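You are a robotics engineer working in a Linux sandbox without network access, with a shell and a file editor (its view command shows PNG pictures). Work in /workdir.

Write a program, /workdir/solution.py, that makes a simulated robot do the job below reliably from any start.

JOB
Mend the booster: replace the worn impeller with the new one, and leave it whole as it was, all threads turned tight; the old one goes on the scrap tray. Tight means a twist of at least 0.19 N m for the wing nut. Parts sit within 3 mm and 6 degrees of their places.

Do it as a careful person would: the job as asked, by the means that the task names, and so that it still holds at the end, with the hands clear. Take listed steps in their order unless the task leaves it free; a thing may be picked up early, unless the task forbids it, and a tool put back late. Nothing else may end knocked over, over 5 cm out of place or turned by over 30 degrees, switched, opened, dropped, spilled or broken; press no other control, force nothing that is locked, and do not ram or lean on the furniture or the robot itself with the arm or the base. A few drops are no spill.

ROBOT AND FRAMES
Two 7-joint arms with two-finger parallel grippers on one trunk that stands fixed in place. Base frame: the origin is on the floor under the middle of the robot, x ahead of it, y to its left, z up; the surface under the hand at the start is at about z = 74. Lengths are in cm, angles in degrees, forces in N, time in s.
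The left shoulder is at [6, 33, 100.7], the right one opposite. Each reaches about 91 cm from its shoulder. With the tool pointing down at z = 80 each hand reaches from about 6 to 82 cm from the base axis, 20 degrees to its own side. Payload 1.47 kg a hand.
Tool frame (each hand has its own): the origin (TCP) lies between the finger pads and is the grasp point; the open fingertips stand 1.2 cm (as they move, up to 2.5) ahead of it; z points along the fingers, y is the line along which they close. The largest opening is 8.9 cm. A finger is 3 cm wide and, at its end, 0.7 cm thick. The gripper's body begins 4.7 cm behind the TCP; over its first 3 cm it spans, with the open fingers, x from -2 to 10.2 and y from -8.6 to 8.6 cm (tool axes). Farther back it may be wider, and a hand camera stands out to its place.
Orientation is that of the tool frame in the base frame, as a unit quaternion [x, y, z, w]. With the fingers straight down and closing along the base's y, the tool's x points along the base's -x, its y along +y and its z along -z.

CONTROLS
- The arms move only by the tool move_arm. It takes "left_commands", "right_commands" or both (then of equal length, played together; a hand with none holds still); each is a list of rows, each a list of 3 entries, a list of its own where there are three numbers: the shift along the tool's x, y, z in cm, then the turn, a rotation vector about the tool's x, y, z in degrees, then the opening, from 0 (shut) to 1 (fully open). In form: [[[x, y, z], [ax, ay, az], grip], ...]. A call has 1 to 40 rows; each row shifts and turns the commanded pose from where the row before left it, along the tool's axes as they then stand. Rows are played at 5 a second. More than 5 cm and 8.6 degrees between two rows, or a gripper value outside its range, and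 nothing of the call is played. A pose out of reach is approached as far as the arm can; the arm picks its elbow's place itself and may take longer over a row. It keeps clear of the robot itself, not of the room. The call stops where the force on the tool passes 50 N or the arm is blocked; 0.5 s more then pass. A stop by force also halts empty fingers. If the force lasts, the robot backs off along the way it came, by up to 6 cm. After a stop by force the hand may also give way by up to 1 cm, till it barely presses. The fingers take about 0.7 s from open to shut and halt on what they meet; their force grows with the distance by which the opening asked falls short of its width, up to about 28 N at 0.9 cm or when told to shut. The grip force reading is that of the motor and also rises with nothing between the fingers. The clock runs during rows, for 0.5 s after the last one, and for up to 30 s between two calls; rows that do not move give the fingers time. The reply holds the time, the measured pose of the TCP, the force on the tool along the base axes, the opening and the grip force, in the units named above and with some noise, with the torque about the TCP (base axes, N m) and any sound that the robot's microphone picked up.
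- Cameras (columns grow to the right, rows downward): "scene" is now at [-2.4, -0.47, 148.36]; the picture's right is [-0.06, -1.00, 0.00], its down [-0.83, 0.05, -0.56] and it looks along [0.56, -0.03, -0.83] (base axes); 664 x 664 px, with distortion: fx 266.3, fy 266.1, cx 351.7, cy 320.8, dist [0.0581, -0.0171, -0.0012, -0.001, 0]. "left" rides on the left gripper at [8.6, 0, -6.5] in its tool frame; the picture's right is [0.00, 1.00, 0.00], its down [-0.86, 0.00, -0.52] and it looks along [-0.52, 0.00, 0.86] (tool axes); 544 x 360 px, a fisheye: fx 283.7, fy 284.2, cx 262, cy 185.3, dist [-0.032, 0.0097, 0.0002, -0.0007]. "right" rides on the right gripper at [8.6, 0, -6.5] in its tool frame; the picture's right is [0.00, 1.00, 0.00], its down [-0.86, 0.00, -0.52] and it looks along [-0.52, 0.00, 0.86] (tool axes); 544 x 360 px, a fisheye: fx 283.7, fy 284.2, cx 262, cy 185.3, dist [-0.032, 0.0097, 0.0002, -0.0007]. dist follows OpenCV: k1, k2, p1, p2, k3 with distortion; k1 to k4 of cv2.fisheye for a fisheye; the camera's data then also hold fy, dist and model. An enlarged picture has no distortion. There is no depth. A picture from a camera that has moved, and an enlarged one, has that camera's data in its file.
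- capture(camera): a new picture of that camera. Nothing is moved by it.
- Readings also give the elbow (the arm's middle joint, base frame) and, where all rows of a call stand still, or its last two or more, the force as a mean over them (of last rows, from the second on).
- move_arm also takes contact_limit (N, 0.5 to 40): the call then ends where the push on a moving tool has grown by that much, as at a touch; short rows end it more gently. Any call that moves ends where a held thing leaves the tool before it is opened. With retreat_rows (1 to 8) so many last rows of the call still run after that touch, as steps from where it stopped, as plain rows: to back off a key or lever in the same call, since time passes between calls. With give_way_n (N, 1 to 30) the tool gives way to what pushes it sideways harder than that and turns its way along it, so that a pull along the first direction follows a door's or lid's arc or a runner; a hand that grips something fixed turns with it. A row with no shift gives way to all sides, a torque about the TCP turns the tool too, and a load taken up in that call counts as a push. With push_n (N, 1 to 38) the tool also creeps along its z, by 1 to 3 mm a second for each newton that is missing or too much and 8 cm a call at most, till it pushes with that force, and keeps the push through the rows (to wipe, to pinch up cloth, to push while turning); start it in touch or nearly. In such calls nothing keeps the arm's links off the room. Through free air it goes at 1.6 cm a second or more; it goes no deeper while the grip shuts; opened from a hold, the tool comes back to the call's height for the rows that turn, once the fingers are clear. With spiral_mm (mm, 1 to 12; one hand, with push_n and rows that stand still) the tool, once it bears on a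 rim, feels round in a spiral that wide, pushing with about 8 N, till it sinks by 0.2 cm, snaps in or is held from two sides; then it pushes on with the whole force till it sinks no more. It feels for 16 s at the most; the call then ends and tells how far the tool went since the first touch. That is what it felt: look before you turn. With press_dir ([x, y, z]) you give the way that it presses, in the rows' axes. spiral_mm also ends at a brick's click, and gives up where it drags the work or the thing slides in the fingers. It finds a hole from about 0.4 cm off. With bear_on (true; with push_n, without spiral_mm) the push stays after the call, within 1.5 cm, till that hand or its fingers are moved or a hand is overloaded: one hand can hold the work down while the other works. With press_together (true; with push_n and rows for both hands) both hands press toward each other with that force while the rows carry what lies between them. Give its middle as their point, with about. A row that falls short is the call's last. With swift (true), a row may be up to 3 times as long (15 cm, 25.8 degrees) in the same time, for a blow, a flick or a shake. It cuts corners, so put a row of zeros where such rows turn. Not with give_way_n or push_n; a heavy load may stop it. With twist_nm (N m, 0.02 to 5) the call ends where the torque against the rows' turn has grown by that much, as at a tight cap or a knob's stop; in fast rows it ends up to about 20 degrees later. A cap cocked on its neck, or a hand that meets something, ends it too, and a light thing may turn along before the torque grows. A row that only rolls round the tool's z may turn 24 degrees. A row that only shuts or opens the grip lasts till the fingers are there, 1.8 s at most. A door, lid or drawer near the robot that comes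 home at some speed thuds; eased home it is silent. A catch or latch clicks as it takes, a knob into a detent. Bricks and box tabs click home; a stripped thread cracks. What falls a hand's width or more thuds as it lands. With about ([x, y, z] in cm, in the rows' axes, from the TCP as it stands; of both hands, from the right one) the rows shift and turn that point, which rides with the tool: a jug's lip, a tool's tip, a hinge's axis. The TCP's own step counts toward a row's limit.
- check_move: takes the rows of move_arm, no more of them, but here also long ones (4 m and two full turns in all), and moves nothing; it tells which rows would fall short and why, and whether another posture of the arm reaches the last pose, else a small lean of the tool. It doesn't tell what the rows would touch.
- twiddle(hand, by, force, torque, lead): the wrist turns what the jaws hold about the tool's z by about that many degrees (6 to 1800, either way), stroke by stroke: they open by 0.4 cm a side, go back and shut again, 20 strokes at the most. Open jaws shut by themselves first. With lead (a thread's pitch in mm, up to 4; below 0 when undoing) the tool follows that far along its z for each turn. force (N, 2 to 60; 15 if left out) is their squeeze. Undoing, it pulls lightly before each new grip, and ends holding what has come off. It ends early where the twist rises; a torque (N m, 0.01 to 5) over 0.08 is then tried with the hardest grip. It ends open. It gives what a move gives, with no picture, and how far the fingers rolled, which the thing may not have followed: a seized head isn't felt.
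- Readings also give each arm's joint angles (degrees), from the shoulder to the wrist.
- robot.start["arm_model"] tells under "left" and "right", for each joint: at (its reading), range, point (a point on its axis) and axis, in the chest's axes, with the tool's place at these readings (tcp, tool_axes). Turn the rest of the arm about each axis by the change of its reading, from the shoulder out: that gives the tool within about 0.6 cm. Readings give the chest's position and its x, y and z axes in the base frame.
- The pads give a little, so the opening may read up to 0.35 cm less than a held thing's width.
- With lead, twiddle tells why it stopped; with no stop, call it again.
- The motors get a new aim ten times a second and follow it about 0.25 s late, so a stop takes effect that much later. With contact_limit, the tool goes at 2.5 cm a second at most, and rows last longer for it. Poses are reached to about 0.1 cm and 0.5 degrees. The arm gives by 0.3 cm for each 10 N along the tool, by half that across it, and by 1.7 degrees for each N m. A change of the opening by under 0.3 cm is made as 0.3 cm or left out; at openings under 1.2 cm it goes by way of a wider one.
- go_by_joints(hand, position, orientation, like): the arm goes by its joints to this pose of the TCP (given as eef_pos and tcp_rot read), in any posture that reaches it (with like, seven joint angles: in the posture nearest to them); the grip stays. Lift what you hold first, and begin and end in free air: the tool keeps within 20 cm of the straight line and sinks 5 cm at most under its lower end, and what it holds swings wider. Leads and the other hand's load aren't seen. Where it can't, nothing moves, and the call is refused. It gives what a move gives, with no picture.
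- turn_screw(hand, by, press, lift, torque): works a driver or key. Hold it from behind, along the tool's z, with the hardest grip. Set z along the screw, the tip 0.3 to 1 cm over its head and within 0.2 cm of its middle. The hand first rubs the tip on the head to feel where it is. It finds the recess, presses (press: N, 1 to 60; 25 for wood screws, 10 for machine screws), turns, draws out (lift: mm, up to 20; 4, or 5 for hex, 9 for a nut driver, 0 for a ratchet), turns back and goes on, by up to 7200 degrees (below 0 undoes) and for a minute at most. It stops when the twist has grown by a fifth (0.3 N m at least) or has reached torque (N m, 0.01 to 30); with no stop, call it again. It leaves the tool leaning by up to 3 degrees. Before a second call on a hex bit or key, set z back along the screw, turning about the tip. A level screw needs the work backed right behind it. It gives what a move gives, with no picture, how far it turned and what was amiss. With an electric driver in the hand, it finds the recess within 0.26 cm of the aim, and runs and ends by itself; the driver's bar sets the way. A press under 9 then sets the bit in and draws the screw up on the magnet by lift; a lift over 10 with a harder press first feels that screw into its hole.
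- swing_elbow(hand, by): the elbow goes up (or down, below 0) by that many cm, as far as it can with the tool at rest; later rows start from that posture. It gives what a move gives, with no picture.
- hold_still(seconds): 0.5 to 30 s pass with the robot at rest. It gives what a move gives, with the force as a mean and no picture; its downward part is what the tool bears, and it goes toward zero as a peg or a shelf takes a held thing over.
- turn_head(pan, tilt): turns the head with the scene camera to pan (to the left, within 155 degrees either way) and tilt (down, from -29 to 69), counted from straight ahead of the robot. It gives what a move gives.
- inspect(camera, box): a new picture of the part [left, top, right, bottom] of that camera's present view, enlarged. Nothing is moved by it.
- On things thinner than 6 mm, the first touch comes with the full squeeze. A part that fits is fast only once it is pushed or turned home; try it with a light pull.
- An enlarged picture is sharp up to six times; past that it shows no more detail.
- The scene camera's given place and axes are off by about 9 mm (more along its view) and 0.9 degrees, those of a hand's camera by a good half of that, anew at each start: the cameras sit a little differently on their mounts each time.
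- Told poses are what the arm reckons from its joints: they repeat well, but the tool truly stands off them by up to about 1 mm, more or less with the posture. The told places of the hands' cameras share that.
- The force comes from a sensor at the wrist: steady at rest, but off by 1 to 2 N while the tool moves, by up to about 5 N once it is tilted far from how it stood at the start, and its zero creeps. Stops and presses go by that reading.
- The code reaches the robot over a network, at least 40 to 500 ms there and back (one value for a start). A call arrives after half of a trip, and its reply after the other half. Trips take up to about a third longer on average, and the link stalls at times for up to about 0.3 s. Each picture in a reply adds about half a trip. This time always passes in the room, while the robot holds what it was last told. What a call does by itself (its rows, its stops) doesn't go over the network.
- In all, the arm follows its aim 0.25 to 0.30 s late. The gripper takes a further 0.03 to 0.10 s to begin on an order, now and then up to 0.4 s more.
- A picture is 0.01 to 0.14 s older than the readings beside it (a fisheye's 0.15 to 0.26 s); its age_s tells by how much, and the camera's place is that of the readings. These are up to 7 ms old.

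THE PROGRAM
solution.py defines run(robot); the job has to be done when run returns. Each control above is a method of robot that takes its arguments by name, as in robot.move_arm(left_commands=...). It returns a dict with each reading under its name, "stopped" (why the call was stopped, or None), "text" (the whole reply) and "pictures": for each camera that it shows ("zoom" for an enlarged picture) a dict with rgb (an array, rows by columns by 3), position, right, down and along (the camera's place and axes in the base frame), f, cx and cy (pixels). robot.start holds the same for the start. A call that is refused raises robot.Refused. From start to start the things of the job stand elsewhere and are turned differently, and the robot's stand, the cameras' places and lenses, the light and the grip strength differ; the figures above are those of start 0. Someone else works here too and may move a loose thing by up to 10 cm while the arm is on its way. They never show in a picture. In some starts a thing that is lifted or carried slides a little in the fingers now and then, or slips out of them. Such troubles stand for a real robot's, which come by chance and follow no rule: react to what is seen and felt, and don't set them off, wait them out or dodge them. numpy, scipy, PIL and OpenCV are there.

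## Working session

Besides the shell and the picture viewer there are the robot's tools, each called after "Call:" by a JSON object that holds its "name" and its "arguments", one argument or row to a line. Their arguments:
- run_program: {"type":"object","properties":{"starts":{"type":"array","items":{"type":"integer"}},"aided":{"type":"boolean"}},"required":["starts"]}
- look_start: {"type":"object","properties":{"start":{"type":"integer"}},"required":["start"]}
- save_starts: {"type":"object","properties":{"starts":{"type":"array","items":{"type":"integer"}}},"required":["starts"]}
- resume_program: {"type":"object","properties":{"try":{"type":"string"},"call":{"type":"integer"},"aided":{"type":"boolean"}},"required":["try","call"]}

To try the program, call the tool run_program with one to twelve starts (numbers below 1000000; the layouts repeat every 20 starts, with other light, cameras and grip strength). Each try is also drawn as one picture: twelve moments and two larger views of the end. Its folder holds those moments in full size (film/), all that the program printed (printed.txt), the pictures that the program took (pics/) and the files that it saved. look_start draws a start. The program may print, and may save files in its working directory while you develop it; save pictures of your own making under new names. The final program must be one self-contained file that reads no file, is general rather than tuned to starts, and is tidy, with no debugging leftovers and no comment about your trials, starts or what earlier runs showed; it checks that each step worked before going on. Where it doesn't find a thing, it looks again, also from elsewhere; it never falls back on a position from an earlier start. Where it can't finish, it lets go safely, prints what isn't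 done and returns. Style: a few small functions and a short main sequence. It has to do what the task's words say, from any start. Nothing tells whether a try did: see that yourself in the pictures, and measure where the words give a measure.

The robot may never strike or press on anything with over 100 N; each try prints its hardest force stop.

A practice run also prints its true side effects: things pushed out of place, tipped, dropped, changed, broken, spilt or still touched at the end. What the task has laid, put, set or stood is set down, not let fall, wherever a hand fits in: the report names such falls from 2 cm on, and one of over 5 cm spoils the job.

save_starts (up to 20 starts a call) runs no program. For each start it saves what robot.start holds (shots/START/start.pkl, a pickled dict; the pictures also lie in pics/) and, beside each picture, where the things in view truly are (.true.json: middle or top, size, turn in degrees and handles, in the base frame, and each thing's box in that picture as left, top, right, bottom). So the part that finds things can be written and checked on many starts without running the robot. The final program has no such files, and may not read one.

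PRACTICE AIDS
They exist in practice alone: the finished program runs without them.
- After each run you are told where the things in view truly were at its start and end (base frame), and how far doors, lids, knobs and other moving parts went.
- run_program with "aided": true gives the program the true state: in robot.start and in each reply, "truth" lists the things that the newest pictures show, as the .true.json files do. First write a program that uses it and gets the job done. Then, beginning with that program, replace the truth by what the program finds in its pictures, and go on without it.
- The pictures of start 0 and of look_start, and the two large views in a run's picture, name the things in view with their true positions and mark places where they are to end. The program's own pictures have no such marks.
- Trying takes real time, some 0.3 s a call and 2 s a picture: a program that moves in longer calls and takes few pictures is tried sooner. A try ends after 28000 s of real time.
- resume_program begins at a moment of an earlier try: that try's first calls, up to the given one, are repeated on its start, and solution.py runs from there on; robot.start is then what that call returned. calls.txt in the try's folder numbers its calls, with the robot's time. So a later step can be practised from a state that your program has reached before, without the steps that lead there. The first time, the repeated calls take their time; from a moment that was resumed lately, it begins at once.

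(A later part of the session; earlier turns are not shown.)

```bash
cd /workdir && cut -c1-170 runs/015_start2/brief.txt
```

```text
[0 0s] survey
[1 6s]   l 26  [30.03, 45.07, 114.01] [-0.2, 0.1] h26.3 F [-0.1, -0.3, 0.1] T [0.04, -0.01, 0.0] w 8.89 0.0 J7 4.5 ["left joints allow a turn about the tool's z of: [270.
[1 6s] calibrate cover
[3 12s]   r 24  [35.71, -27.75, 105.96] [-0.1, 0.0] h10.2 F [-0.1, 0.0, 0.0] T [0.01, -0.02, 0.01] w 8.89 0.1 J7 -8.5 ["right joints allow a turn about the tool's z of: [
[4 12s]    find COVER pic 4 0.91 [39.1, -28.81, 88.23] [0.0, -0.7] h15.6 d [3.35, -1.06, -0.27] [0.1, -0.7, 15.6]
[5 19s]   r 16  [35.42, -27.21, 103.51] [-0.2, -0.1] h-113.3 F [-0.2, 0.0, -0.1] T [0.0, -0.02, 0.01] w 8.89 0.0 J7 98.1 ["right joints allow a turn about the tool's z of
[6 19s]    find COVER pic 6 0.79 [38.79, -28.78, 88.2] [-0.4, 0.4] h15.9 d [-0.29, 0.11, -0.3] [-0.4, 0.4, 0.3]
[7 24s]   r 11  [41.25, -25.42, 103.58] [0.1, -0.2] h-32.0 F [0.0, 0.2, -0.1] T [-0.02, -0.01, 0.0] w 8.89 0.2 J7 32.5 ["right joints allow a turn about the tool's z of: 
[8 24s]    find COVER pic 8 0.79 [38.93, -28.94, 88.16] [-0.4, -0.4] h15.4 d [-0.2, -0.08, -0.34] [-0.4, -0.4, -0.2]
[9 29s]   r 10  [42.01, -31.57, 103.51] [0.3, -0.2] h46.9 F [-0.3, 0.0, -0.1] T [-0.01, -0.03, 0.0] w 8.89 0.0 J7 -49.0 ["right joints allow a turn about the tool's z of:
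[10 29s]    find COVER pic 10 0.83 [39.07, -28.77, 88.11] [0.3, -0.4] h15.8 d [-0.02, 0.04, -0.39] [0.3, -0.4, 0.2]
[11 34s]   r 11  [35.96, -31.25, 103.49] [-0.2, 0.2] h127.5 F [-0.3, -0.3, -0.1] T [0.04, -0.05, 0.02] w 8.89 0.0 J7 -122.7 ["right joints allow a turn about the tool's z
[12 34s]    find COVER pic 12 0.83 [38.94, -28.58, 88.21] [0.6, 0.6] h15.3 d [-0.09, 0.26, -0.29] [0.6, 0.6, -0.3]
[12 34s]    refine COVER pic 6 0.79 [38.95, -28.74, 88.49] [0.1, -0.1] h15.7 d [0.02, 0.01, -0.01] [0.1, -0.1, 0.3]
[12 34s]    refine COVER pic 8 0.79 [38.9, -28.76, 88.46] [0.1, 0.1] h15.3 d [-0.04, -0.0, -0.04] [0.1, 0.1, -0.2]
[12 34s]    refine COVER pic 10 0.83 [38.95, -28.74, 88.48] [-0.1, 0.1] h15.7 d [0.02, 0.0, -0.02] [-0.1, 0.1, 0.3]
[12 34s]    refine COVER pic 12 0.82 [38.92, -28.76, 88.49] [-0.0, 0.3] h15.2 d [-0.02, 0.0, -0.01] [-0.0, 0.3, -0.3]
[12 34s]    refine COVER pic 6 0.79 [38.96, -28.73, 88.49] [0.1, -0.1] h15.8 d [0.03, 0.01, -0.01] [0.1, -0.1, 0.3]
[12 34s]    refine COVER pic 8 0.79 [38.9, -28.76, 88.46] [0.1, 0.1] h15.3 d [-0.04, 0.0, -0.04] [0.1, 0.1, -0.2]
[12 34s]    refine COVER pic 10 0.82 [38.95, -28.75, 88.49] [-0.2, 0.2] h15.8 d [0.01, 0.0, -0.01] [-0.2, 0.1, 0.3]
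[12 34s]    refine COVER pic 12 0.82 [38.92, -28.76, 88.49] [-0.0, 0.3] h15.2 d [-0.02, -0.0, -0.01] [-0.0, 0.3, -0.3]
[12 34s]    refine COVER pic 6 0.79 [38.96, -28.73, 88.49] [0.1, -0.1] h15.8 d [0.03, 0.01, -0.01] [0.1, -0.1, 0.3]
[12 34s]    refine COVER pic 8 0.79 [38.9, -28.76, 88.46] [0.1, 0.1] h15.4 d [-0.04, 0.0, -0.04] [0.1, 0.1, -0.2]
[12 34s]    refine COVER pic 10 0.82 [38.95, -28.75, 88.49] [-0.2, 0.1] h15.8 d [0.01, 0.0, -0.01] [-0.2, 0.1, 0.2]
[12 34s]    refine COVER pic 12 0.82 [38.91, -28.76, 88.49] [-0.0, 0.3] h15.2 d [-0.03, -0.0, -0.01] [-0.0, 0.3, -0.3]
[12 34s]   mount [-0.11, -0.04, -0.24] [-0.73, -0.06, 0.08] [38.94, -28.75, 88.5] [0.0, 0.0] h15.6
[12 34s] take_off right wing nut
[12 34s] grasp right wing nut
[13 41s]   r 17  [40.65, -35.14, 106.02] [-0.1, 0.3] h-3.9 F [-0.7, 0.0, -0.2] T [0.0, -0.08, 0.0] w 8.89 0.1 J7 -6.7 ["right joints allow a turn about the tool's z of: [
[14 41s]    find NUT pic 14 0.80 [40.74, -35.11, 89.3] [0.0, 0.0] h15.5 d [0.03, -0.01, 0.0] [0.0, 0.0, -0.0]
[15 43s]   r 3  [40.77, -35.08, 100.21] [-0.3, 0.0] h15.7 F [-0.2, 0.2, 0.1] T [-0.02, -0.02, 0.0] w 2.42 0.0 J7 -25.3 ["right joints allow a turn about the tool's z of: 
[16 43s]    find NUT pic 16 0.92 [40.72, -35.11, 89.3] [-0.0, 0.0] h15.2 d [-0.02, 0.01, -0.0] [-0.0, 0.0, -0.3]
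[17 48s]   r 5 {'contact_limit': 6} [40.73, -35.06, 93.21] [0.2, -0.3] h15.2 F [-0.1, -0.1, -0.2] T [0.02, -0.01, 0.0] w 2.42 0.1 J7 -24.7 ["right joints allow a turn abo
[18 48s]   r 1 {'contact_limit': 6} [40.72, -35.08, 93.23] [0.2, -0.3] h15.1 F [-0.1, -0.1, 0.0] T [0.01, -0.01, 0.01] w 2.42 0.1 J7 -24.7 ["right joints allow a turn abo
[19 50s]   r 3  [40.72, -35.07, 93.23] [0.2, -0.3] h15.1 F [0.0, -0.1, 0.0] T [0.01, 0.01, 0.0] w 2.42 0.1 J7 -24.7 ["right joints allow a turn about the tool's z of: [25
[20 51s]   r 1  [40.7, -35.13, 93.21] [0.2, -0.1] h15.3 F [-1.2, -0.4, 0.5] T [0.01, -0.13, 0.03] w 0.38 25.4 J7 -24.9 ["right joints allow a turn about the tool's z of: 
[20 51s]   -> [0.0, -0.1, 0.0]
[20 51s] unscrew
[21 53s]   r 4 {'twist_nm': 0.7} [40.69, -35.11, 93.23] [0.1, -0.2] h86.1 F [-0.6, 0.2, 0.2] T [0.03, -0.05, 0.02] w 0.38 26.1 J7 -91.2 ["right joints allow a turn about 
[22 54s]   r 1  [40.69, -35.11, 93.23] [0.1, -0.2] h86.0 F [-0.3, 0.0, 0.0] T [0.0, -0.03, 0.01] w 4.58 0.0 J7 -91.1 ["right joints allow a turn about the tool's z of: [3
[23 57s]   r 9  [40.68, -35.11, 93.21] [0.2, 0.2] h-93.8 F [-0.1, -0.1, 0.0] T [0.02, -0.01, 0.01] w 4.58 0.1 J7 76.6 ["right joints allow a turn about the tool's z of: [
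[24 58s]   r 1  [40.75, -35.09, 93.24] [-0.4, -0.1] h-93.9 F [-0.2, 0.1, -0.2] T [-0.01, -0.02, 0.01] w 4.58 0.1 J7 77.3 ["right joints allow a turn about the tool's z of
[25 60s]   r 1  [40.73, -35.09, 93.26] [-0.6, -0.1] h-93.9 F [-2.9, 0.0, -0.1] T [-0.01, -0.01, 0.0] w 0.38 25.5 J7 77.4 ["right joints allow a turn about the tool's z of
[26 62s]   r 9 {'twist_nm': 0.7} [40.72, -35.19, 93.32] [0.2, 0.2] h86.9 F [-1.7, -2.3, -0.1] T [0.01, 0.0, -0.01] w 0.38 26.2 J7 -92.2 ["right joints allow a turn about 
[27 63s]   r 1  [40.74, -35.09, 93.32] [0.2, 0.2] h86.4 F [-0.2, 0.1, -0.3] T [-0.01, -0.01, -0.01] w 4.58 0.1 J7 -91.7 ["right joints allow a turn about the tool's z of:
[28 66s]   r 9  [40.73, -35.14, 93.31] [-0.4, 0.1] h-93.5 F [-0.4, -0.3, 0.1] T [0.04, -0.05, 0.01] w 4.58 0.0 J7 76.3 ["right joints allow a turn about the tool's z of: 
[29 67s]   r 1  [40.72, -35.12, 93.34] [0.2, -0.2] h-93.3 F [-0.4, 0.1, -0.1] T [0.0, -0.05, 0.0] w 4.58 0.0 J7 76.0 ["right joints allow a turn about the tool's z of: [1
[30 68s]   r 1  [40.71, -35.12, 93.33] [0.1, -0.1] h-92.8 F [-0.4, -0.1, -0.1] T [0.02, -0.03, -0.01] w 0.38 25.5 J7 75.5 ["right joints allow a turn about the tool's z o
[31 71s]   r 9 {'twist_nm': 0.7} [40.7, -35.17, 93.39] [-0.2, -0.0] h86.4 F [-1.3, -2.4, 0.5] T [0.0, 0.01, -0.01] w 0.38 25.9 J7 -91.5 ["right joints allow a turn about 
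[32 72s]   r 1  [40.73, -35.1, 93.37] [-0.2, -0.0] h86.4 F [-0.3, 0.0, -0.2] T [0.0, -0.03, 0.0] w 4.58 0.1 J7 -91.4 ["right joints allow a turn about the tool's z of: [3
[33 75s]   r 9  [40.71, -35.11, 93.45] [0.3, -0.2] h-94.0 F [-0.2, 0.1, 0.0] T [-0.01, -0.03, 0.01] w 4.58 0.0 J7 76.9 ["right joints allow a turn about the tool's z of: 
[34 76s]   r 1  [40.73, -35.09, 93.28] [-0.2, -0.1] h-93.4 F [-0.2, 0.0, -0.2] T [0.01, -0.02, 0.01] w 4.58 0.2 J7 76.5 ["right joints allow a turn about the tool's z of:
[35 77s]   r 1  [40.73, -35.09, 93.29] [-0.3, -0.2] h-93.3 F [-0.4, -0.1, -0.1] T [0.01, 0.0, 0.02] w 0.38 25.8 J7 76.5 ["right joints allow a turn about the tool's z of:
[36 79s]   r 9 {'twist_nm': 0.7} [40.71, -35.2, 93.37] [0.2, 0.2] h86.7 F [-1.3, -2.4, 1.0] T [-0.02, 0.05, -0.01] w 0.38 25.8 J7 -91.5 ["right joints allow a turn about 
[37 81s]   r 1  [40.74, -35.1, 93.33] [0.2, 0.2] h86.7 F [-0.2, 0.0, -0.3] T [0.0, -0.01, 0.0] w 4.58 0.0 J7 -91.5 ["right joints allow a turn about the tool's z of: [320
[38 83s]   r 9  [40.71, -35.13, 93.34] [-0.3, -0.2] h-93.5 F [-0.1, 0.1, -0.1] T [-0.01, 0.0, 0.0] w 4.58 0.1 J7 76.9 ["right joints allow a turn about the tool's z of: [
[39 84s]   r 1  [40.71, -35.1, 93.48] [0.4, 0.3] h-93.5 F [-0.2, 0.1, -0.1] T [-0.01, -0.01, 0.0] w 4.58 0.0 J7 76.3 ["right joints allow a turn about the tool's z of: [1
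[40 86s]   r 1  [40.71, -35.1, 93.46] [0.3, 0.2] h-93.5 F [0.1, 0.0, -0.2] T [0.0, -0.01, 0.0] w 0.38 26.0 J7 76.3 ["right joints allow a turn about the tool's z of: [140
[41 88s]   r 9 {'twist_nm': 0.7} [40.73, -35.19, 93.53] [-0.0, 0.2] h86.9 F [-0.5, -3.1, 0.3] T [-0.06, 0.0, -0.02] w 0.38 26.5 J7 -91.4 ["right joints allow a turn about
[42 89s]   r 1  [40.74, -35.1, 93.53] [0.0, -0.3] h86.9 F [-0.2, -0.2, -0.1] T [0.03, -0.02, 0.01] w 4.58 0.0 J7 -91.8 ["right joints allow a turn about the tool's z of: 
[43 92s]   r 9  [40.73, -35.09, 93.54] [0.2, 0.1] h-93.5 F [0.2, 0.2, -0.2] T [-0.03, 0.03, 0.0] w 4.58 0.1 J7 76.3 ["right joints allow a turn about the tool's z of: [14
[44 93s]   r 1  [40.72, -35.11, 93.51] [0.1, 0.1] h-92.8 F [0.0, 0.2, -0.2] T [-0.02, 0.01, 0.01] w 4.58 0.1 J7 75.7 ["right joints allow a turn about the tool's z of: [1
[45 94s]   r 1  [40.72, -35.11, 93.5] [0.1, 0.1] h-92.8 F [0.4, 0.2, -0.2] T [-0.03, 0.02, -0.01] w 0.38 25.8 J7 75.7 ["right joints allow a turn about the tool's z of: [
[46 97s]   r 9 {'twist_nm': 0.7} [40.7, -35.18, 93.55] [-0.1, 0.1] h86.8 F [-1.2, -3.2, 0.6] T [0.0, -0.01, -0.02] w 0.38 26.1 J7 -91.5 ["right joints allow a turn about 
[47 98s]   r 1  [40.75, -35.09, 93.56] [-0.1, 0.1] h86.3 F [-0.3, 0.0, -0.1] T [0.01, -0.03, 0.0] w 4.58 0.1 J7 -91.0 ["right joints allow a turn about the tool's z of: [
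[48 101s]   r 9  [40.73, -35.12, 93.55] [0.1, 0.2] h-93.6 F [-0.3, -0.2, -0.3] T [0.04, -0.03, 0.0] w 4.58 0.0 J7 76.5 ["right joints allow a turn about the tool's z of: 
[49 102s]   r 1  [40.75, -35.1, 93.56] [0.1, -0.2] h-93.4 F [-0.2, 0.0, -0.4] T [0.01, -0.03, 0.0] w 4.58 0.1 J7 76.8 ["right joints allow a turn about the tool's z of: [
[50 103s]   r 1  [40.74, -35.11, 93.57] [-0.1, -0.2] h-93.1 F [0.0, -0.1, -0.2] T [0.02, -0.01, 0.01] w 0.38 25.6 J7 76.6 ["right joints allow a turn about the tool's z o
[51 105s]   r 9 {'twist_nm': 0.7} [40.71, -35.21, 93.64] [-0.1, 0.1] h86.5 F [-0.7, -3.4, 0.3] T [0.03, -0.01, -0.02] w 0.38 25.5 J7 -91.3 ["right joints allow a turn abo
[52 107s]   r 1  [40.73, -35.1, 93.62] [-0.1, 0.1] h86.5 F [0.0, -0.3, -0.4] T [0.05, 0.0, 0.0] w 4.58 0.0 J7 -91.2 ["right joints allow a turn about the tool's z of: [32
[53 110s]   r 9  [40.68, -35.09, 93.73] [-0.1, -0.2] h-93.6 F [-0.1, -0.1, -0.1] T [0.02, 0.0, 0.0] w 4.58 0.2 J7 76.8 ["right joints allow a turn about the tool's z of: 
[54 110s]   r 1  [40.74, -35.13, 93.5] [-0.1, -0.2] h-93.6 F [0.0, -0.3, -0.1] T [0.05, 0.01, -0.01] w 4.58 0.1 J7 77.0 ["right joints allow a turn about the tool's z of:
[55 112s]   r 1  [40.72, -35.13, 93.52] [-0.2, -0.2] h-93.6 F [-1.4, -0.4, 0.0] T [0.05, 0.02, 0.0] w 0.38 26.2 J7 77.0 ["right joints allow a turn about the tool's z of:
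[56 114s]   r 9 {'twist_nm': 0.7} [40.74, -35.18, 93.59] [-0.0, 0.0] h86.8 F [-0.3, -3.8, -0.2] T [0.02, -0.03, -0.02] w 0.38 25.9 J7 -91.5 ["right joints allow a turn ab
[57 116s]   r 1  [40.74, -35.08, 93.66] [-0.0, 0.0] h86.8 F [-0.1, -0.2, 0.0] T [0.03, 0.0, 0.0] w 4.58 0.1 J7 -91.4 ["right joints allow a turn about the tool's z of: [3
[58 118s]   r 9  [40.75, -35.08, 93.59] [0.1, 0.1] h-93.5 F [0.0, 0.0, -0.4] T [0.01, 0.02, 0.0] w 4.58 0.1 J7 76.7 ["right joints allow a turn about the tool's z of: [14
[59 119s]   r 1  [40.74, -35.18, 93.72] [0.2, 0.1] h-93.4 F [-0.2, -0.1, -0.1] T [0.01, -0.02, 0.0] w 4.58 0.0 J7 76.5 ["right joints allow a turn about the tool's z of: 
[60 121s]   r 1  [40.73, -35.17, 93.71] [-0.1, 0.2] h-93.0 F [0.0, -0.3, -0.3] T [0.05, -0.01, 0.01] w 0.38 25.5 J7 76.3 ["right joints allow a turn about the tool's z of
[61 123s]   r 9 {'twist_nm': 0.7} [40.73, -35.17, 93.77] [0.1, 0.1] h86.4 F [0.0, -0.2, -0.1] T [0.01, -0.03, -0.03] w 0.38 25.9 J7 -90.8 ["right joints allow a turn abou
[62 124s]   r 3  [40.73, -35.17, 93.77] [0.1, 0.1] h86.2 F [-0.2, -0.3, 0.0] T [0.01, -0.01, 0.02] w 0.38 26.6 J7 -90.7 ["right joints allow a turn about the tool's z of:
[63 126s]   r 3  [40.73, -35.17, 93.77] [0.1, 0.1] h86.2 F [-0.1, -0.2, 0.0] T [0.0, 0.0, 0.01] w 0.38 25.7 J7 -90.7 ["right joints allow a turn about the tool's z of: [3
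[64 127s]   r 3  [40.73, -35.17, 93.77] [0.1, 0.1] h86.2 F [1.1, -0.1, -5.4] T [0.02, -0.04, 0.01] w 0.38 25.7 J7 -90.7 ["right joints allow a turn about the tool's z of:
[65 128s]   r 3  [40.73, -35.17, 93.77] [0.1, 0.1] h86.2 F [-0.9, 0.0, -0.2] T [0.01, 0.02, 0.01] w 0.38 26.4 J7 -90.7 ["right joints allow a turn about the tool's z of: 
[66 130s]   r 1  [40.73, -35.17, 93.76] [0.1, 0.1] h86.2 F [-0.2, -0.2, 0.0] T [0.03, 0.0, 0.0] w 4.58 0.1 J7 -90.7 ["right joints allow a turn about the tool's z of: [32
[67 132s]   r 9  [40.75, -35.12, 93.82] [-0.2, -0.0] h-94.0 F [-0.1, -0.3, -0.3] T [0.04, -0.01, 0.01] w 4.58 0.0 J7 77.4 ["right joints allow a turn about the tool's z o
[68 133s]   r 1  [40.74, -35.09, 93.72] [-0.2, -0.0] h-93.7 F [-0.1, -0.1, -0.2] T [0.02, -0.01, 0.0] w 4.58 0.1 J7 77.1 ["right joints allow a turn about the tool's z of
[69 135s]   r 1  [40.74, -35.09, 93.73] [-0.2, -0.0] h-93.7 F [-0.4, 0.0, -0.2] T [0.02, -0.02, -0.02] w 0.38 25.5 J7 77.1 ["right joints allow a turn about the tool's z 
[70 137s]   r 9 {'twist_nm': 0.7} [40.74, -35.19, 93.79] [-0.0, 0.2] h86.9 F [-0.7, -3.5, 0.7] T [0.04, 0.01, -0.02] w 0.38 25.6 J7 -91.5 ["right joints allow a turn abou
[71 138s]   r 3  [40.74, -35.19, 93.79] [-0.0, 0.2] h86.9 F [-0.5, -3.5, 0.5] T [0.03, 0.0, -0.02] w 0.38 25.9 J7 -91.5 ["right joints allow a turn about the tool's z of:
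[72 140s]   r 3  [40.74, -35.19, 93.79] [-0.1, 0.1] h86.9 F [-0.6, -3.6, 0.4] T [0.04, -0.01, -0.02] w 0.38 25.4 J7 -91.5 ["right joints allow a turn about the tool's z o
[73 141s]   r 3  [40.74, -35.19, 93.79] [-0.0, 0.2] h86.9 F [1.1, -3.6, -3.6] T [0.02, -0.08, -0.02] w 0.38 25.8 J7 -91.5 ["right joints allow a turn about the tool's z o
[74 142s]   r 3  [40.74, -35.19, 93.79] [-0.0, 0.2] h87.0 F [0.3, -3.6, -1.5] T [0.03, -0.01, -0.02] w 0.38 25.7 J7 -91.5 ["right joints allow a turn about the tool's z o
[75 144s]   r 3  [40.74, -35.19, 93.79] [-0.0, 0.2] h87.0 F [-0.9, -3.5, 0.6] T [0.03, -0.01, -0.02] w 0.38 25.8 J7 -91.5 ["right joints allow a turn about the tool's z o
[76 145s]   r 1  [40.73, -35.1, 93.8] [-0.0, 0.2] h87.0 F [-0.1, -0.3, -0.3] T [0.05, -0.01, 0.0] w 4.58 0.0 J7 -91.4 ["right joints allow a turn about the tool's z of: [
[77 148s]   r 9  [40.73, -35.18, 93.75] [0.1, 0.2] h-93.2 F [-0.1, -0.1, -0.2] T [0.01, -0.01, 0.0] w 4.58 0.0 J7 76.5 ["right joints allow a turn about the tool's z of: 
[78 149s]   r 1  [40.74, -35.06, 93.86] [0.0, -0.3] h-93.1 F [-0.2, -0.1, -0.2] T [0.02, -0.01, -0.01] w 4.58 0.1 J7 76.9 ["right joints allow a turn about the tool's z o
[79 150s]   r 1  [40.71, -35.06, 93.84] [0.1, -0.4] h-93.1 F [1.8, -0.7, 0.1] T [0.0, -0.07, -0.02] w 0.38 25.9 J7 76.9 ["right joints allow a turn about the tool's z of:
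[80 152s]   r 9 {'twist_nm': 0.7} [40.73, -35.22, 93.87] [0.1, 0.2] h86.7 F [-1.8, -4.8, 1.2] T [-0.01, -0.03, -0.01] w 0.38 25.9 J7 -91.0 ["right joints allow a turn abo
[81 154s]   r 3  [40.73, -35.22, 93.87] [0.1, 0.2] h86.7 F [-1.3, -4.5, 0.6] T [-0.02, -0.01, 0.0] w 0.38 26.1 J7 -91.0 ["right joints allow a turn about the tool's z of:
[82 155s]   r 3  [40.73, -35.22, 93.87] [0.1, 0.2] h86.8 F [-1.3, -4.5, 0.6] T [-0.02, -0.01, 0.0] w 0.38 26.4 J7 -91.0 ["right joints allow a turn about the tool's z of:
< truncated lines 102-713 >
...-87.2 ["right joints allow a turn about the tool's z
[646 1046s]   r 18 {'twist_nm': 0.12} [37.08, -22.41, 93.63] [-0.1, 0.3] h-71.6 F [0.3, 3.3, -0.5] T [0.18, 0.05, 0.0] w 0.38 26.5 J7 79.6 ["right joints allow a turn abo
[647 1047s]   r 1  [37.06, -22.52, 93.75] [-0.1, 0.3] h-71.4 F [0.3, -0.8, -0.3] T [0.11, 0.05, -0.02] w 4.58 0.0 J7 79.2 ["right joints allow a turn about the tool's z o
[648 1050s]   r 9  [37.15, -22.51, 93.69] [0.1, -0.2] h108.8 F [0.6, -0.8, -0.5] T [0.11, 0.07, -0.02] w 4.58 0.1 J7 -87.0 ["right joints allow a turn about the tool's z 
[649 1050s]   r 1  [37.06, -22.51, 93.67] [0.3, -0.2] h108.6 F [0.6, -0.6, -0.5] T [0.09, 0.09, -0.03] w 4.58 0.0 J7 -86.7 ["right joints allow a turn about the tool's z 
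[650 1052s]   r 1  [37.07, -22.49, 93.66] [0.1, -0.2] h108.4 F [0.9, -0.2, -0.6] T [0.13, 0.06, -0.03] w 0.38 25.8 J7 -86.6 ["right joints allow a turn about the tool's z
[651 1057s]   r 18 {'twist_nm': 0.12} [37.02, -22.41, 93.63] [0.2, -0.0] h-71.6 F [1.2, 2.1, -0.4] T [0.16, 0.04, 0.0] w 0.38 25.8 J7 79.7 ["right joints allow a turn abo
[652 1058s]   r 1  [36.99, -22.52, 93.62] [0.2, -0.0] h-71.6 F [0.3, -0.8, -0.2] T [0.12, 0.04, -0.02] w 4.58 0.0 J7 79.6 ["right joints allow a turn about the tool's z o
[653 1061s]   r 9  [37.0, -22.48, 93.66] [-0.0, -0.2] h108.6 F [0.4, -0.8, -0.4] T [0.12, 0.06, -0.02] w 4.58 0.2 J7 -86.4 ["right joints allow a turn about the tool's z 
[654 1062s]   r 1  [37.15, -22.49, 93.55] [-0.0, -0.2] h108.6 F [0.2, -0.8, -0.3] T [0.11, 0.04, -0.02] w 4.58 0.1 J7 -86.5 ["right joints allow a turn about the tool's z
[655 1063s]   r 1  [37.11, -22.49, 93.55] [0.1, -0.1] h108.6 F [-1.6, -1.1, -0.5] T [0.11, 0.11, -0.02] w 0.38 26.4 J7 -86.5 ["right joints allow a turn about the tool's 
[656 1068s]   r 18 {'twist_nm': 0.12} [37.1, -22.33, 93.48] [-0.2, 0.1] h-71.4 F [-0.3, 2.8, -0.4] T [0.32, 0.08, 0.0] w 0.38 26.2 J7 79.4 ["right joints allow a turn abo
[657 1070s]   r 1  [37.1, -22.32, 93.48] [-0.2, 0.1] h-71.4 F [0.4, -1.0, -0.2] T [0.15, 0.05, -0.02] w 4.58 0.0 J7 79.4 ["right joints allow a turn about the tool's z of
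[658 1072s]   r 9  [37.2, -22.51, 93.57] [-0.2, 0.1] h108.8 F [0.4, -0.9, -0.4] T [0.14, 0.06, -0.02] w 4.58 0.1 J7 -87.0 ["right joints allow a turn about the tool's z o
[659 1073s]   r 1  [37.09, -22.46, 93.58] [0.3, -0.2] h108.6 F [0.4, -1.0, -0.4] T [0.14, 0.05, -0.02] w 4.58 0.1 J7 -87.0 ["right joints allow a turn about the tool's z 
[660 1075s]   r 1  [37.11, -22.46, 93.58] [0.3, -0.2] h108.6 F [0.8, -0.8, -0.4] T [0.16, 0.07, -0.02] w 0.38 26.3 J7 -87.0 ["right joints allow a turn about the tool's z
[661 1079s]   r 18 {'twist_nm': 0.12} [37.07, -22.36, 93.53] [-0.1, 0.1] h-71.7 F [2.9, 2.5, -0.2] T [0.18, -0.01, -0.01] w 0.38 25.5 J7 79.8 ["right joints allow a turn 
[662 1081s]   r 1  [37.07, -22.35, 93.53] [-0.1, 0.1] h-71.9 F [0.5, -1.0, -0.3] T [0.15, 0.07, -0.03] w 4.58 0.1 J7 80.0 ["right joints allow a turn about the tool's z o
[663 1083s]   r 9  [37.05, -22.42, 93.56] [0.6, -0.0] h109.0 F [0.4, -1.0, -0.3] T [0.15, 0.06, -0.02] w 4.58 0.1 J7 -86.9 ["right joints allow a turn about the tool's z 
[664 1084s]   r 1  [37.17, -22.47, 93.56] [-0.2, -0.1] h108.1 F [0.4, -1.0, -0.3] T [0.16, 0.05, -0.02] w 4.58 0.0 J7 -86.3 ["right joints allow a turn about the tool's z
[665 1086s]   r 1  [37.14, -22.47, 93.56] [-0.2, -0.1] h107.6 F [-0.9, -1.3, -0.2] T [0.16, 0.09, -0.01] w 0.38 25.5 J7 -85.9 ["right joints allow a turn about the tool's
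[666 1090s]   r 18 {'twist_nm': 0.12} [37.06, -22.31, 93.52] [0.2, -0.1] h-71.1 F [-2.1, 2.3, 0.2] T [0.15, 0.05, 0.0] w 0.38 25.6 J7 79.4 ["right joints allow a turn abo
[667 1092s]   r 1  [37.06, -22.31, 93.51] [0.3, -0.1] h-71.4 F [0.3, -1.1, -0.2] T [0.16, 0.05, -0.01] w 4.58 0.0 J7 79.6 ["right joints allow a turn about the tool's z o
[668 1094s]   r 9  [37.08, -22.52, 93.55] [-0.2, -0.1] h109.4 F [0.4, -0.9, -0.5] T [0.14, 0.06, -0.02] w 4.58 0.0 J7 -87.3 ["right joints allow a turn about the tool's z
[669 1095s]   r 1  [37.14, -22.46, 93.42] [0.1, 0.3] h108.2 F [0.4, -0.9, -0.3] T [0.12, 0.05, -0.02] w 4.58 0.0 J7 -86.0 ["right joints allow a turn about the tool's z o
[670 1096s]   r 1  [37.14, -22.48, 93.42] [0.1, 0.3] h108.2 F [-0.3, -0.9, -0.4] T [0.12, 0.05, -0.02] w 0.38 25.7 J7 -86.0 ["right joints allow a turn about the tool's z
[671 1101s]   r 18 {'twist_nm': 0.12} [37.1, -22.3, 93.34] [-0.1, 0.1] h-71.4 F [-0.7, 2.6, -0.5] T [0.31, 0.1, -0.01] w 0.38 25.6 J7 79.9 ["right joints allow a turn abo
[672 1102s]   r 1  [37.1, -22.3, 93.34] [-0.2, 0.1] h-71.6 F [0.5, -1.1, -0.5] T [0.15, 0.08, -0.02] w 4.58 0.2 J7 80.2 ["right joints allow a turn about the tool's z of:
[673 1105s]   r 9  [37.11, -22.5, 93.43] [-0.3, 0.1] h109.2 F [0.2, -0.9, -0.4] T [0.14, 0.03, -0.01] w 4.58 0.2 J7 -86.9 ["right joints allow a turn about the tool's z o
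[674 1106s]   r 1  [37.14, -22.4, 93.4] [0.4, 0.2] h108.0 F [0.2, -0.9, -0.5] T [0.12, 0.04, -0.02] w 4.58 0.0 J7 -85.7 ["right joints allow a turn about the tool's z of:
[675 1107s]   r 1  [37.13, -22.41, 93.41] [0.4, 0.2] h108.0 F [-0.6, -1.4, 2.0] T [0.14, 0.08, -0.03] w 0.38 25.9 J7 -85.7 ["right joints allow a turn about the tool's z 
[676 1112s]   r 18 {'twist_nm': 0.12} [37.15, -22.35, 93.38] [-0.3, 0.2] h-71.4 F [1.7, 1.6, -0.4] T [0.33, 0.07, 0.0] w 0.38 26.1 J7 80.2 ["right joints allow a turn abo
[677 1113s]   r 1  [37.09, -22.44, 93.4] [-0.3, 0.2] h-71.4 F [0.5, -0.8, -0.4] T [0.12, 0.07, -0.02] w 4.58 0.0 J7 80.1 ["right joints allow a turn about the tool's z of
[678 1116s]   r 9  [37.13, -22.43, 93.41] [0.4, 0.0] h109.1 F [0.5, -0.9, -0.6] T [0.14, 0.08, -0.02] w 4.58 0.0 J7 -86.8 ["right joints allow a turn about the tool's z o
[679 1117s]   r 1  [37.11, -22.44, 93.32] [0.0, 0.2] h108.3 F [0.4, -0.8, -0.6] T [0.12, 0.06, -0.02] w 4.58 0.1 J7 -85.8 ["right joints allow a turn about the tool's z o
[680 1118s]   r 1  [37.11, -22.43, 93.29] [0.0, 0.2] h108.3 F [0.7, -0.5, -0.5] T [0.15, 0.04, -0.04] w 0.38 26.1 J7 -85.8 ["right joints allow a turn about the tool's z 
[681 1122s]   r 18 {'twist_nm': 0.12} [37.08, -22.35, 93.23] [0.1, 0.1] h-71.3 F [-2.0, 2.5, -0.6] T [0.13, 0.07, 0.0] w 0.38 25.8 J7 79.9 ["right joints allow a turn abo
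[682 1124s]   r 1  [37.08, -22.35, 93.23] [0.1, 0.1] h-71.4 F [0.4, -0.9, -0.8] T [0.13, 0.06, -0.02] w 4.58 0.0 J7 80.1 ["right joints allow a turn about the tool's z of
[683 1127s]   r 9  [37.08, -22.47, 93.32] [-0.2, 0.0] h109.0 F [0.4, -1.0, -0.6] T [0.15, 0.06, -0.02] w 4.58 0.1 J7 -86.6 ["right joints allow a turn about the tool's z 
[684 1128s]   r 1  [37.09, -22.47, 93.32] [-0.1, 0.1] h108.8 F [0.4, -0.9, -0.6] T [0.13, 0.06, -0.02] w 4.58 0.2 J7 -86.4 ["right joints allow a turn about the tool's z 
[685 1129s]   r 1  [37.1, -22.45, 93.31] [-0.1, 0.1] h108.8 F [0.8, -0.1, -0.6] T [0.12, 0.05, -0.02] w 0.38 25.4 J7 -86.3 ["right joints allow a turn about the tool's z 
[686 1134s]   r 19 {'twist_nm': 0.12} [37.08, -22.32, 93.24] [0.1, 0.1] h-71.8 F [-2.0, 2.1, 0.2] T [0.14, 0.06, 0.0] w 0.38 25.8 J7 80.4 ["right joints allow a turn abou
[687 1135s]   r 1  [37.12, -22.44, 93.24] [0.1, 0.1] h-71.8 F [0.4, -0.9, -0.5] T [0.14, 0.06, -0.02] w 4.58 0.0 J7 80.3 ["right joints allow a turn about the tool's z of
[688 1138s]   r 9  [37.1, -22.45, 93.27] [-0.1, 0.1] h108.4 F [0.4, -0.9, -0.4] T [0.12, 0.05, -0.01] w 4.58 0.0 J7 -85.9 ["right joints allow a turn about the tool's z o
[689 1138s]   r 1  [37.1, -22.45, 93.27] [-0.1, 0.1] h108.6 F [0.4, -0.9, -0.4] T [0.12, 0.06, -0.02] w 4.58 0.1 J7 -86.0 ["right joints allow a turn about the tool's z o
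[690 1140s]   r 1  [37.09, -22.45, 93.27] [0.0, 0.2] h108.6 F [-0.2, -1.2, -0.4] T [0.15, 0.05, 0.0] w 0.38 26.3 J7 -86.0 ["right joints allow a turn about the tool's z o
[691 1142s]   r 18 {'twist_nm': 0.12} [37.03, -22.42, 93.27] [0.3, 0.2] h30.1 F [0.1, 0.0, -0.7] T [0.09, 0.07, -0.19] w 0.38 25.8 J7 -13.7 ["right joints allow a turn ab
[692 1143s]   r 11 {'twist_nm': 0.12} [37.03, -22.41, 93.27] [0.3, 0.1] h28.5 F [1.0, -0.1, -0.6] T [0.18, -0.02, -0.21] w 0.38 25.9 J7 -12.2 ["right joints allow a turn 
[693 1144s]   r 10 {'twist_nm': 0.12} [37.03, -22.41, 93.27] [0.4, 0.0] h26.6 F [0.0, -1.0, -0.3] T [0.13, 0.07, -0.24] w 0.38 26.2 J7 -10.5 ["right joints allow a turn a
[694 1145s]   r 10 {'twist_nm': 0.12} [37.03, -22.41, 93.27] [0.2, 0.1] h25.2 F [0.2, -0.8, -0.2] T [0.1, 0.14, -0.26] w 0.38 26.1 J7 -9.1 ["right joints allow a turn abo
[695 1146s]   r 10 {'twist_nm': 0.12} [37.03, -22.41, 93.27] [0.2, 0.1] h23.7 F [0.2, -0.5, -0.5] T [0.13, 0.04, -0.18] w 0.38 26.4 J7 -7.7 ["right joints allow a turn ab
[696 1147s]   r 10 {'twist_nm': 0.12} [37.02, -22.41, 93.27] [0.4, 0.0] h22.1 F [0.0, -0.2, -0.6] T [0.21, -0.03, -0.31] w 0.38 26.0 J7 -6.3 ["right joints allow a turn a
[697 1148s]   r 10 {'twist_nm': 0.12} [37.02, -22.4, 93.27] [0.4, 0.1] h20.7 F [0.0, -0.2, -0.1] T [0.15, 0.05, -0.33] w 0.38 25.8 J7 -5.0 ["right joints allow a turn abo
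[698 1149s]   r 10 {'twist_nm': 0.12} [37.02, -22.4, 93.27] [0.3, -0.1] h19.5 F [-0.5, -0.8, 0.1] T [0.18, 0.0, -0.36] w 0.38 25.5 J7 -3.7 ["right joints allow a turn abo
[699 1150s]   r 10 {'twist_nm': 0.12} [37.02, -22.4, 93.27] [0.2, -0.0] h18.2 F [0.7, -1.1, -0.4] T [0.17, 0.12, -0.37] w 0.38 25.6 J7 -2.5 ["right joints allow a turn ab
[700 1151s]   r 9 {'twist_nm': 0.12} [37.03, -22.4, 93.27] [0.2, -0.0] h16.6 F [-0.3, -1.5, -0.2] T [0.18, 0.03, -0.38] w 0.38 25.8 J7 -1.1 ["right joints allow a turn ab
[701 1152s]   r 9 {'twist_nm': 0.12} [37.03, -22.39, 93.27] [0.2, -0.0] h15.4 F [-0.2, -1.3, -0.3] T [0.17, 0.01, -0.42] w 0.38 25.9 J7 0.1 ["right joints allow a turn ab
[702 1153s]   r 9 {'twist_nm': 0.12} [37.03, -22.39, 93.27] [0.1, -0.0] h13.9 F [0.2, -0.2, -0.4] T [0.13, 0.04, -0.41] w 0.45 25.8 J7 1.5 ["right joints allow a turn abo
[703 1154s]   r 9 {'twist_nm': 0.12} [37.03, -22.39, 93.27] [0.1, -0.0] h12.1 F [0.0, -0.2, -0.4] T [0.15, -0.01, -0.44] w 0.45 26.6 J7 3.2 ["right joints allow a turn ab
[704 1155s]   r 9 {'twist_nm': 0.12} [37.03, -22.39, 93.27] [0.1, -0.0] h10.4 F [-0.1, -0.1, -0.2] T [0.15, 0.07, -0.43] w 0.45 25.9 J7 4.8 ["right joints allow a turn ab
[705 1156s]   r 9 {'twist_nm': 0.12} [37.03, -22.38, 93.27] [0.0, -0.0] h8.9 F [-0.3, -0.3, -0.6] T [0.16, -0.08, -0.38] w 0.38 26.2 J7 6.3 ["right joints allow a turn ab
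[706 1157s]   r 9 {'twist_nm': 0.12} [37.03, -22.38, 93.27] [-0.1, -0.1] h7.3 F [0.3, -0.3, -0.5] T [0.15, -0.03, -0.33] w 0.38 26.1 J7 7.8 ["right joints allow a turn ab
[707 1158s]   r 8 {'twist_nm': 0.12} [37.03, -22.38, 93.27] [-0.1, -0.1] h5.8 F [0.3, -0.2, -0.4] T [0.16, -0.08, -0.35] w 0.38 25.7 J7 9.2 ["right joints allow a turn ab
[708 1159s]   r 8 {'twist_nm': 0.12} [37.03, -22.37, 93.27] [-0.1, -0.1] h4.6 F [1.2, 0.0, -0.4] T [0.17, -0.02, -0.27] w 0.38 25.7 J7 10.4 ["right joints allow a turn ab
[709 1160s]   r 8 {'twist_nm': 0.12} [37.03, -22.37, 93.27] [-0.2, -0.1] h3.7 F [0.9, -0.1, -0.6] T [0.17, 0.09, -0.23] w 0.38 26.3 J7 11.3 ["right joints allow a turn ab
[710 1161s]   r 8 {'twist_nm': 0.12} [37.02, -22.37, 93.27] [-0.2, -0.1] h2.7 F [0.2, -0.4, -0.3] T [0.17, 0.26, -0.24] w 0.38 26.3 J7 12.1 ["right joints allow a turn ab
[711 1162s]   r 8 {'twist_nm': 0.12} [37.01, -22.37, 93.27] [-0.3, -0.1] h1.7 F [0.1, -0.6, -0.6] T [0.19, -0.06, -0.26] w 0.38 26.0 J7 13.2 ["right joints allow a turn a
[712 1163s]   r 8 {'twist_nm': 0.12} [37.03, -22.38, 93.25] [-0.3, -0.2] h0.5 F [0.8, -0.2, -0.5] T [0.15, 0.01, -0.3] w 0.45 26.5 J7 14.4 ["right joints allow a turn abo
[713 1164s]   r 8 {'twist_nm': 0.12} [37.02, -22.38, 93.25] [-0.5, -0.2] h-0.3 F [0.1, -0.8, -0.7] T [0.13, -0.13, -0.08] w 0.38 25.8 J7 15.3 ["right joints allow a turn 
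[714 1165s]   r 8 {'twist_nm': 0.12} [37.02, -22.38, 93.25] [-0.5, -0.2] h-0.7 F [0.0, -0.7, -0.5] T [0.15, -0.17, -0.01] w 0.38 25.8 J7 15.6 ["right joints allow a turn 
[715 1166s]   r 8 {'twist_nm': 0.12} [37.01, -22.37, 93.25] [-0.5, -0.2] h-1.0 F [1.0, -0.7, -0.6] T [0.15, 0.19, 0.01] w 0.38 26.4 J7 15.9 ["right joints allow a turn ab
[716 1167s]   r 8 {'twist_nm': 0.12} [37.01, -22.37, 93.25] [-0.5, -0.2] h-1.1 F [1.5, -0.3, -0.6] T [0.14, 0.01, 0.07] w 0.38 26.0 J7 16.3 ["right joints allow a turn ab
[717 1168s]   r 7 {'twist_nm': 0.12} [37.0, -22.37, 93.25] [-0.6, -0.2] h-1.4 F [0.2, -0.7, -0.4] T [0.15, -0.12, 0.03] w 0.38 25.5 J7 16.4 ["right joints allow a turn ab
[718 1169s]   r 7 {'twist_nm': 0.12} [36.99, -22.37, 93.25] [-0.6, -0.2] h-1.5 F [0.1, -0.6, -0.7] T [0.14, -0.15, 0.01] w 0.38 26.6 J7 16.6 ["right joints allow a turn a
[719 1170s]   r 7 {'twist_nm': 0.12} [36.99, -22.37, 93.25] [-0.6, -0.2] h-1.7 F [0.4, -0.6, -0.2] T [0.1, 0.19, 0.03] w 0.38 26.2 J7 16.7 ["right joints allow a turn abo
[720 1171s]   r 7 {'twist_nm': 0.12} [36.98, -22.37, 93.25] [-0.6, -0.4] h-1.8 F [1.1, -1.0, -0.7] T [0.19, 0.05, -0.01] w 0.38 25.5 J7 16.9 ["right joints allow a turn a
[721 1172s]   r 7 {'twist_nm': 0.12} [36.98, -22.36, 93.25] [-0.7, -0.4] h-2.1 F [1.5, -0.2, -0.6] T [0.15, 0.02, 0.0] w 0.38 25.9 J7 17.2 ["right joints allow a turn abo
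[722 1173s]   r 7 {'twist_nm': 0.12} [36.97, -22.35, 93.25] [-0.7, -0.2] h-2.3 F [0.8, -0.7, -0.4] T [0.15, 0.13, 0.02] w 0.38 26.0 J7 17.4 ["right joints allow a turn ab
[723 1174s]   r 7 {'twist_nm': 0.12} [36.97, -22.35, 93.25] [-0.7, -0.4] h-2.4 F [0.7, -0.5, -0.5] T [0.14, -0.09, -0.03] w 0.38 26.5 J7 17.6 ["right joints allow a turn 
[724 1175s]   r 7 {'twist_nm': 0.12} [36.97, -22.35, 93.25] [-0.7, -0.4] h-2.6 F [-1.0, -1.0, 0.7] T [0.11, 0.07, 0.04] w 0.38 25.6 J7 17.8 ["right joints allow a turn ab
[725 1176s]   r 7 {'twist_nm': 0.12} [36.96, -22.35, 93.25] [-0.8, -0.4] h-2.9 F [1.6, -0.1, -0.5] T [0.11, -0.02, 0.07] w 0.38 25.6 J7 18.1 ["right joints allow a turn a
[726 1177s]   r 7 {'twist_nm': 0.12} [36.96, -22.34, 93.25] [-0.8, -0.4] h-3.0 F [-0.2, -1.0, -0.4] T [0.14, -0.14, 0.02] w 0.38 26.3 J7 18.2 ["right joints allow a turn 
[727 1178s]   r 7 {'twist_nm': 0.12} [36.95, -22.34, 93.25] [-0.8, -0.4] h-3.4 F [1.2, -0.3, -0.3] T [0.13, -0.04, 0.11] w 0.38 25.9 J7 18.6 ["right joints allow a turn a
[728 1178s]   r 1  [36.95, -22.34, 93.25] [-0.8, -0.4] h-5.2 F [0.7, -1.4, -0.5] T [0.14, 0.04, 0.64] w 0.49 26.3 J7 20.3 ["right joints allow a turn about the tool's z o
[729 1180s]   r 1  [36.96, -22.34, 93.25] [-0.8, -0.4] h-6.4 F [0.4, -0.7, -0.5] T [0.1, 0.06, -0.02] w 2.42 0.1 J7 21.4 ["right joints allow a turn about the tool's z of
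[730 1181s]   r 2  [36.92, -22.37, 100.22] [-0.8, -0.5] h-6.4 F [0.2, -0.6, -0.6] T [0.09, 0.04, -0.02] w 2.42 0.1 J7 21.1 ["right joints allow a turn about the tool's z 
[731 1181s]    find NUT pic 731 0.91 [37.11, -22.39, 89.29] [-0.4, -1.3] h-3.5 d [-0.02, 0.25, -0.01] [0.4, 0.0, -0.2]
[732 1183s]   r 2  [36.95, -22.4, 106.04] [-0.8, -0.5] h-6.4 F [0.7, -0.8, -0.3] T [0.12, 0.09, -0.03] w 2.42 0.0 J7 21.0 ["right joints allow a turn about the tool's z o
```

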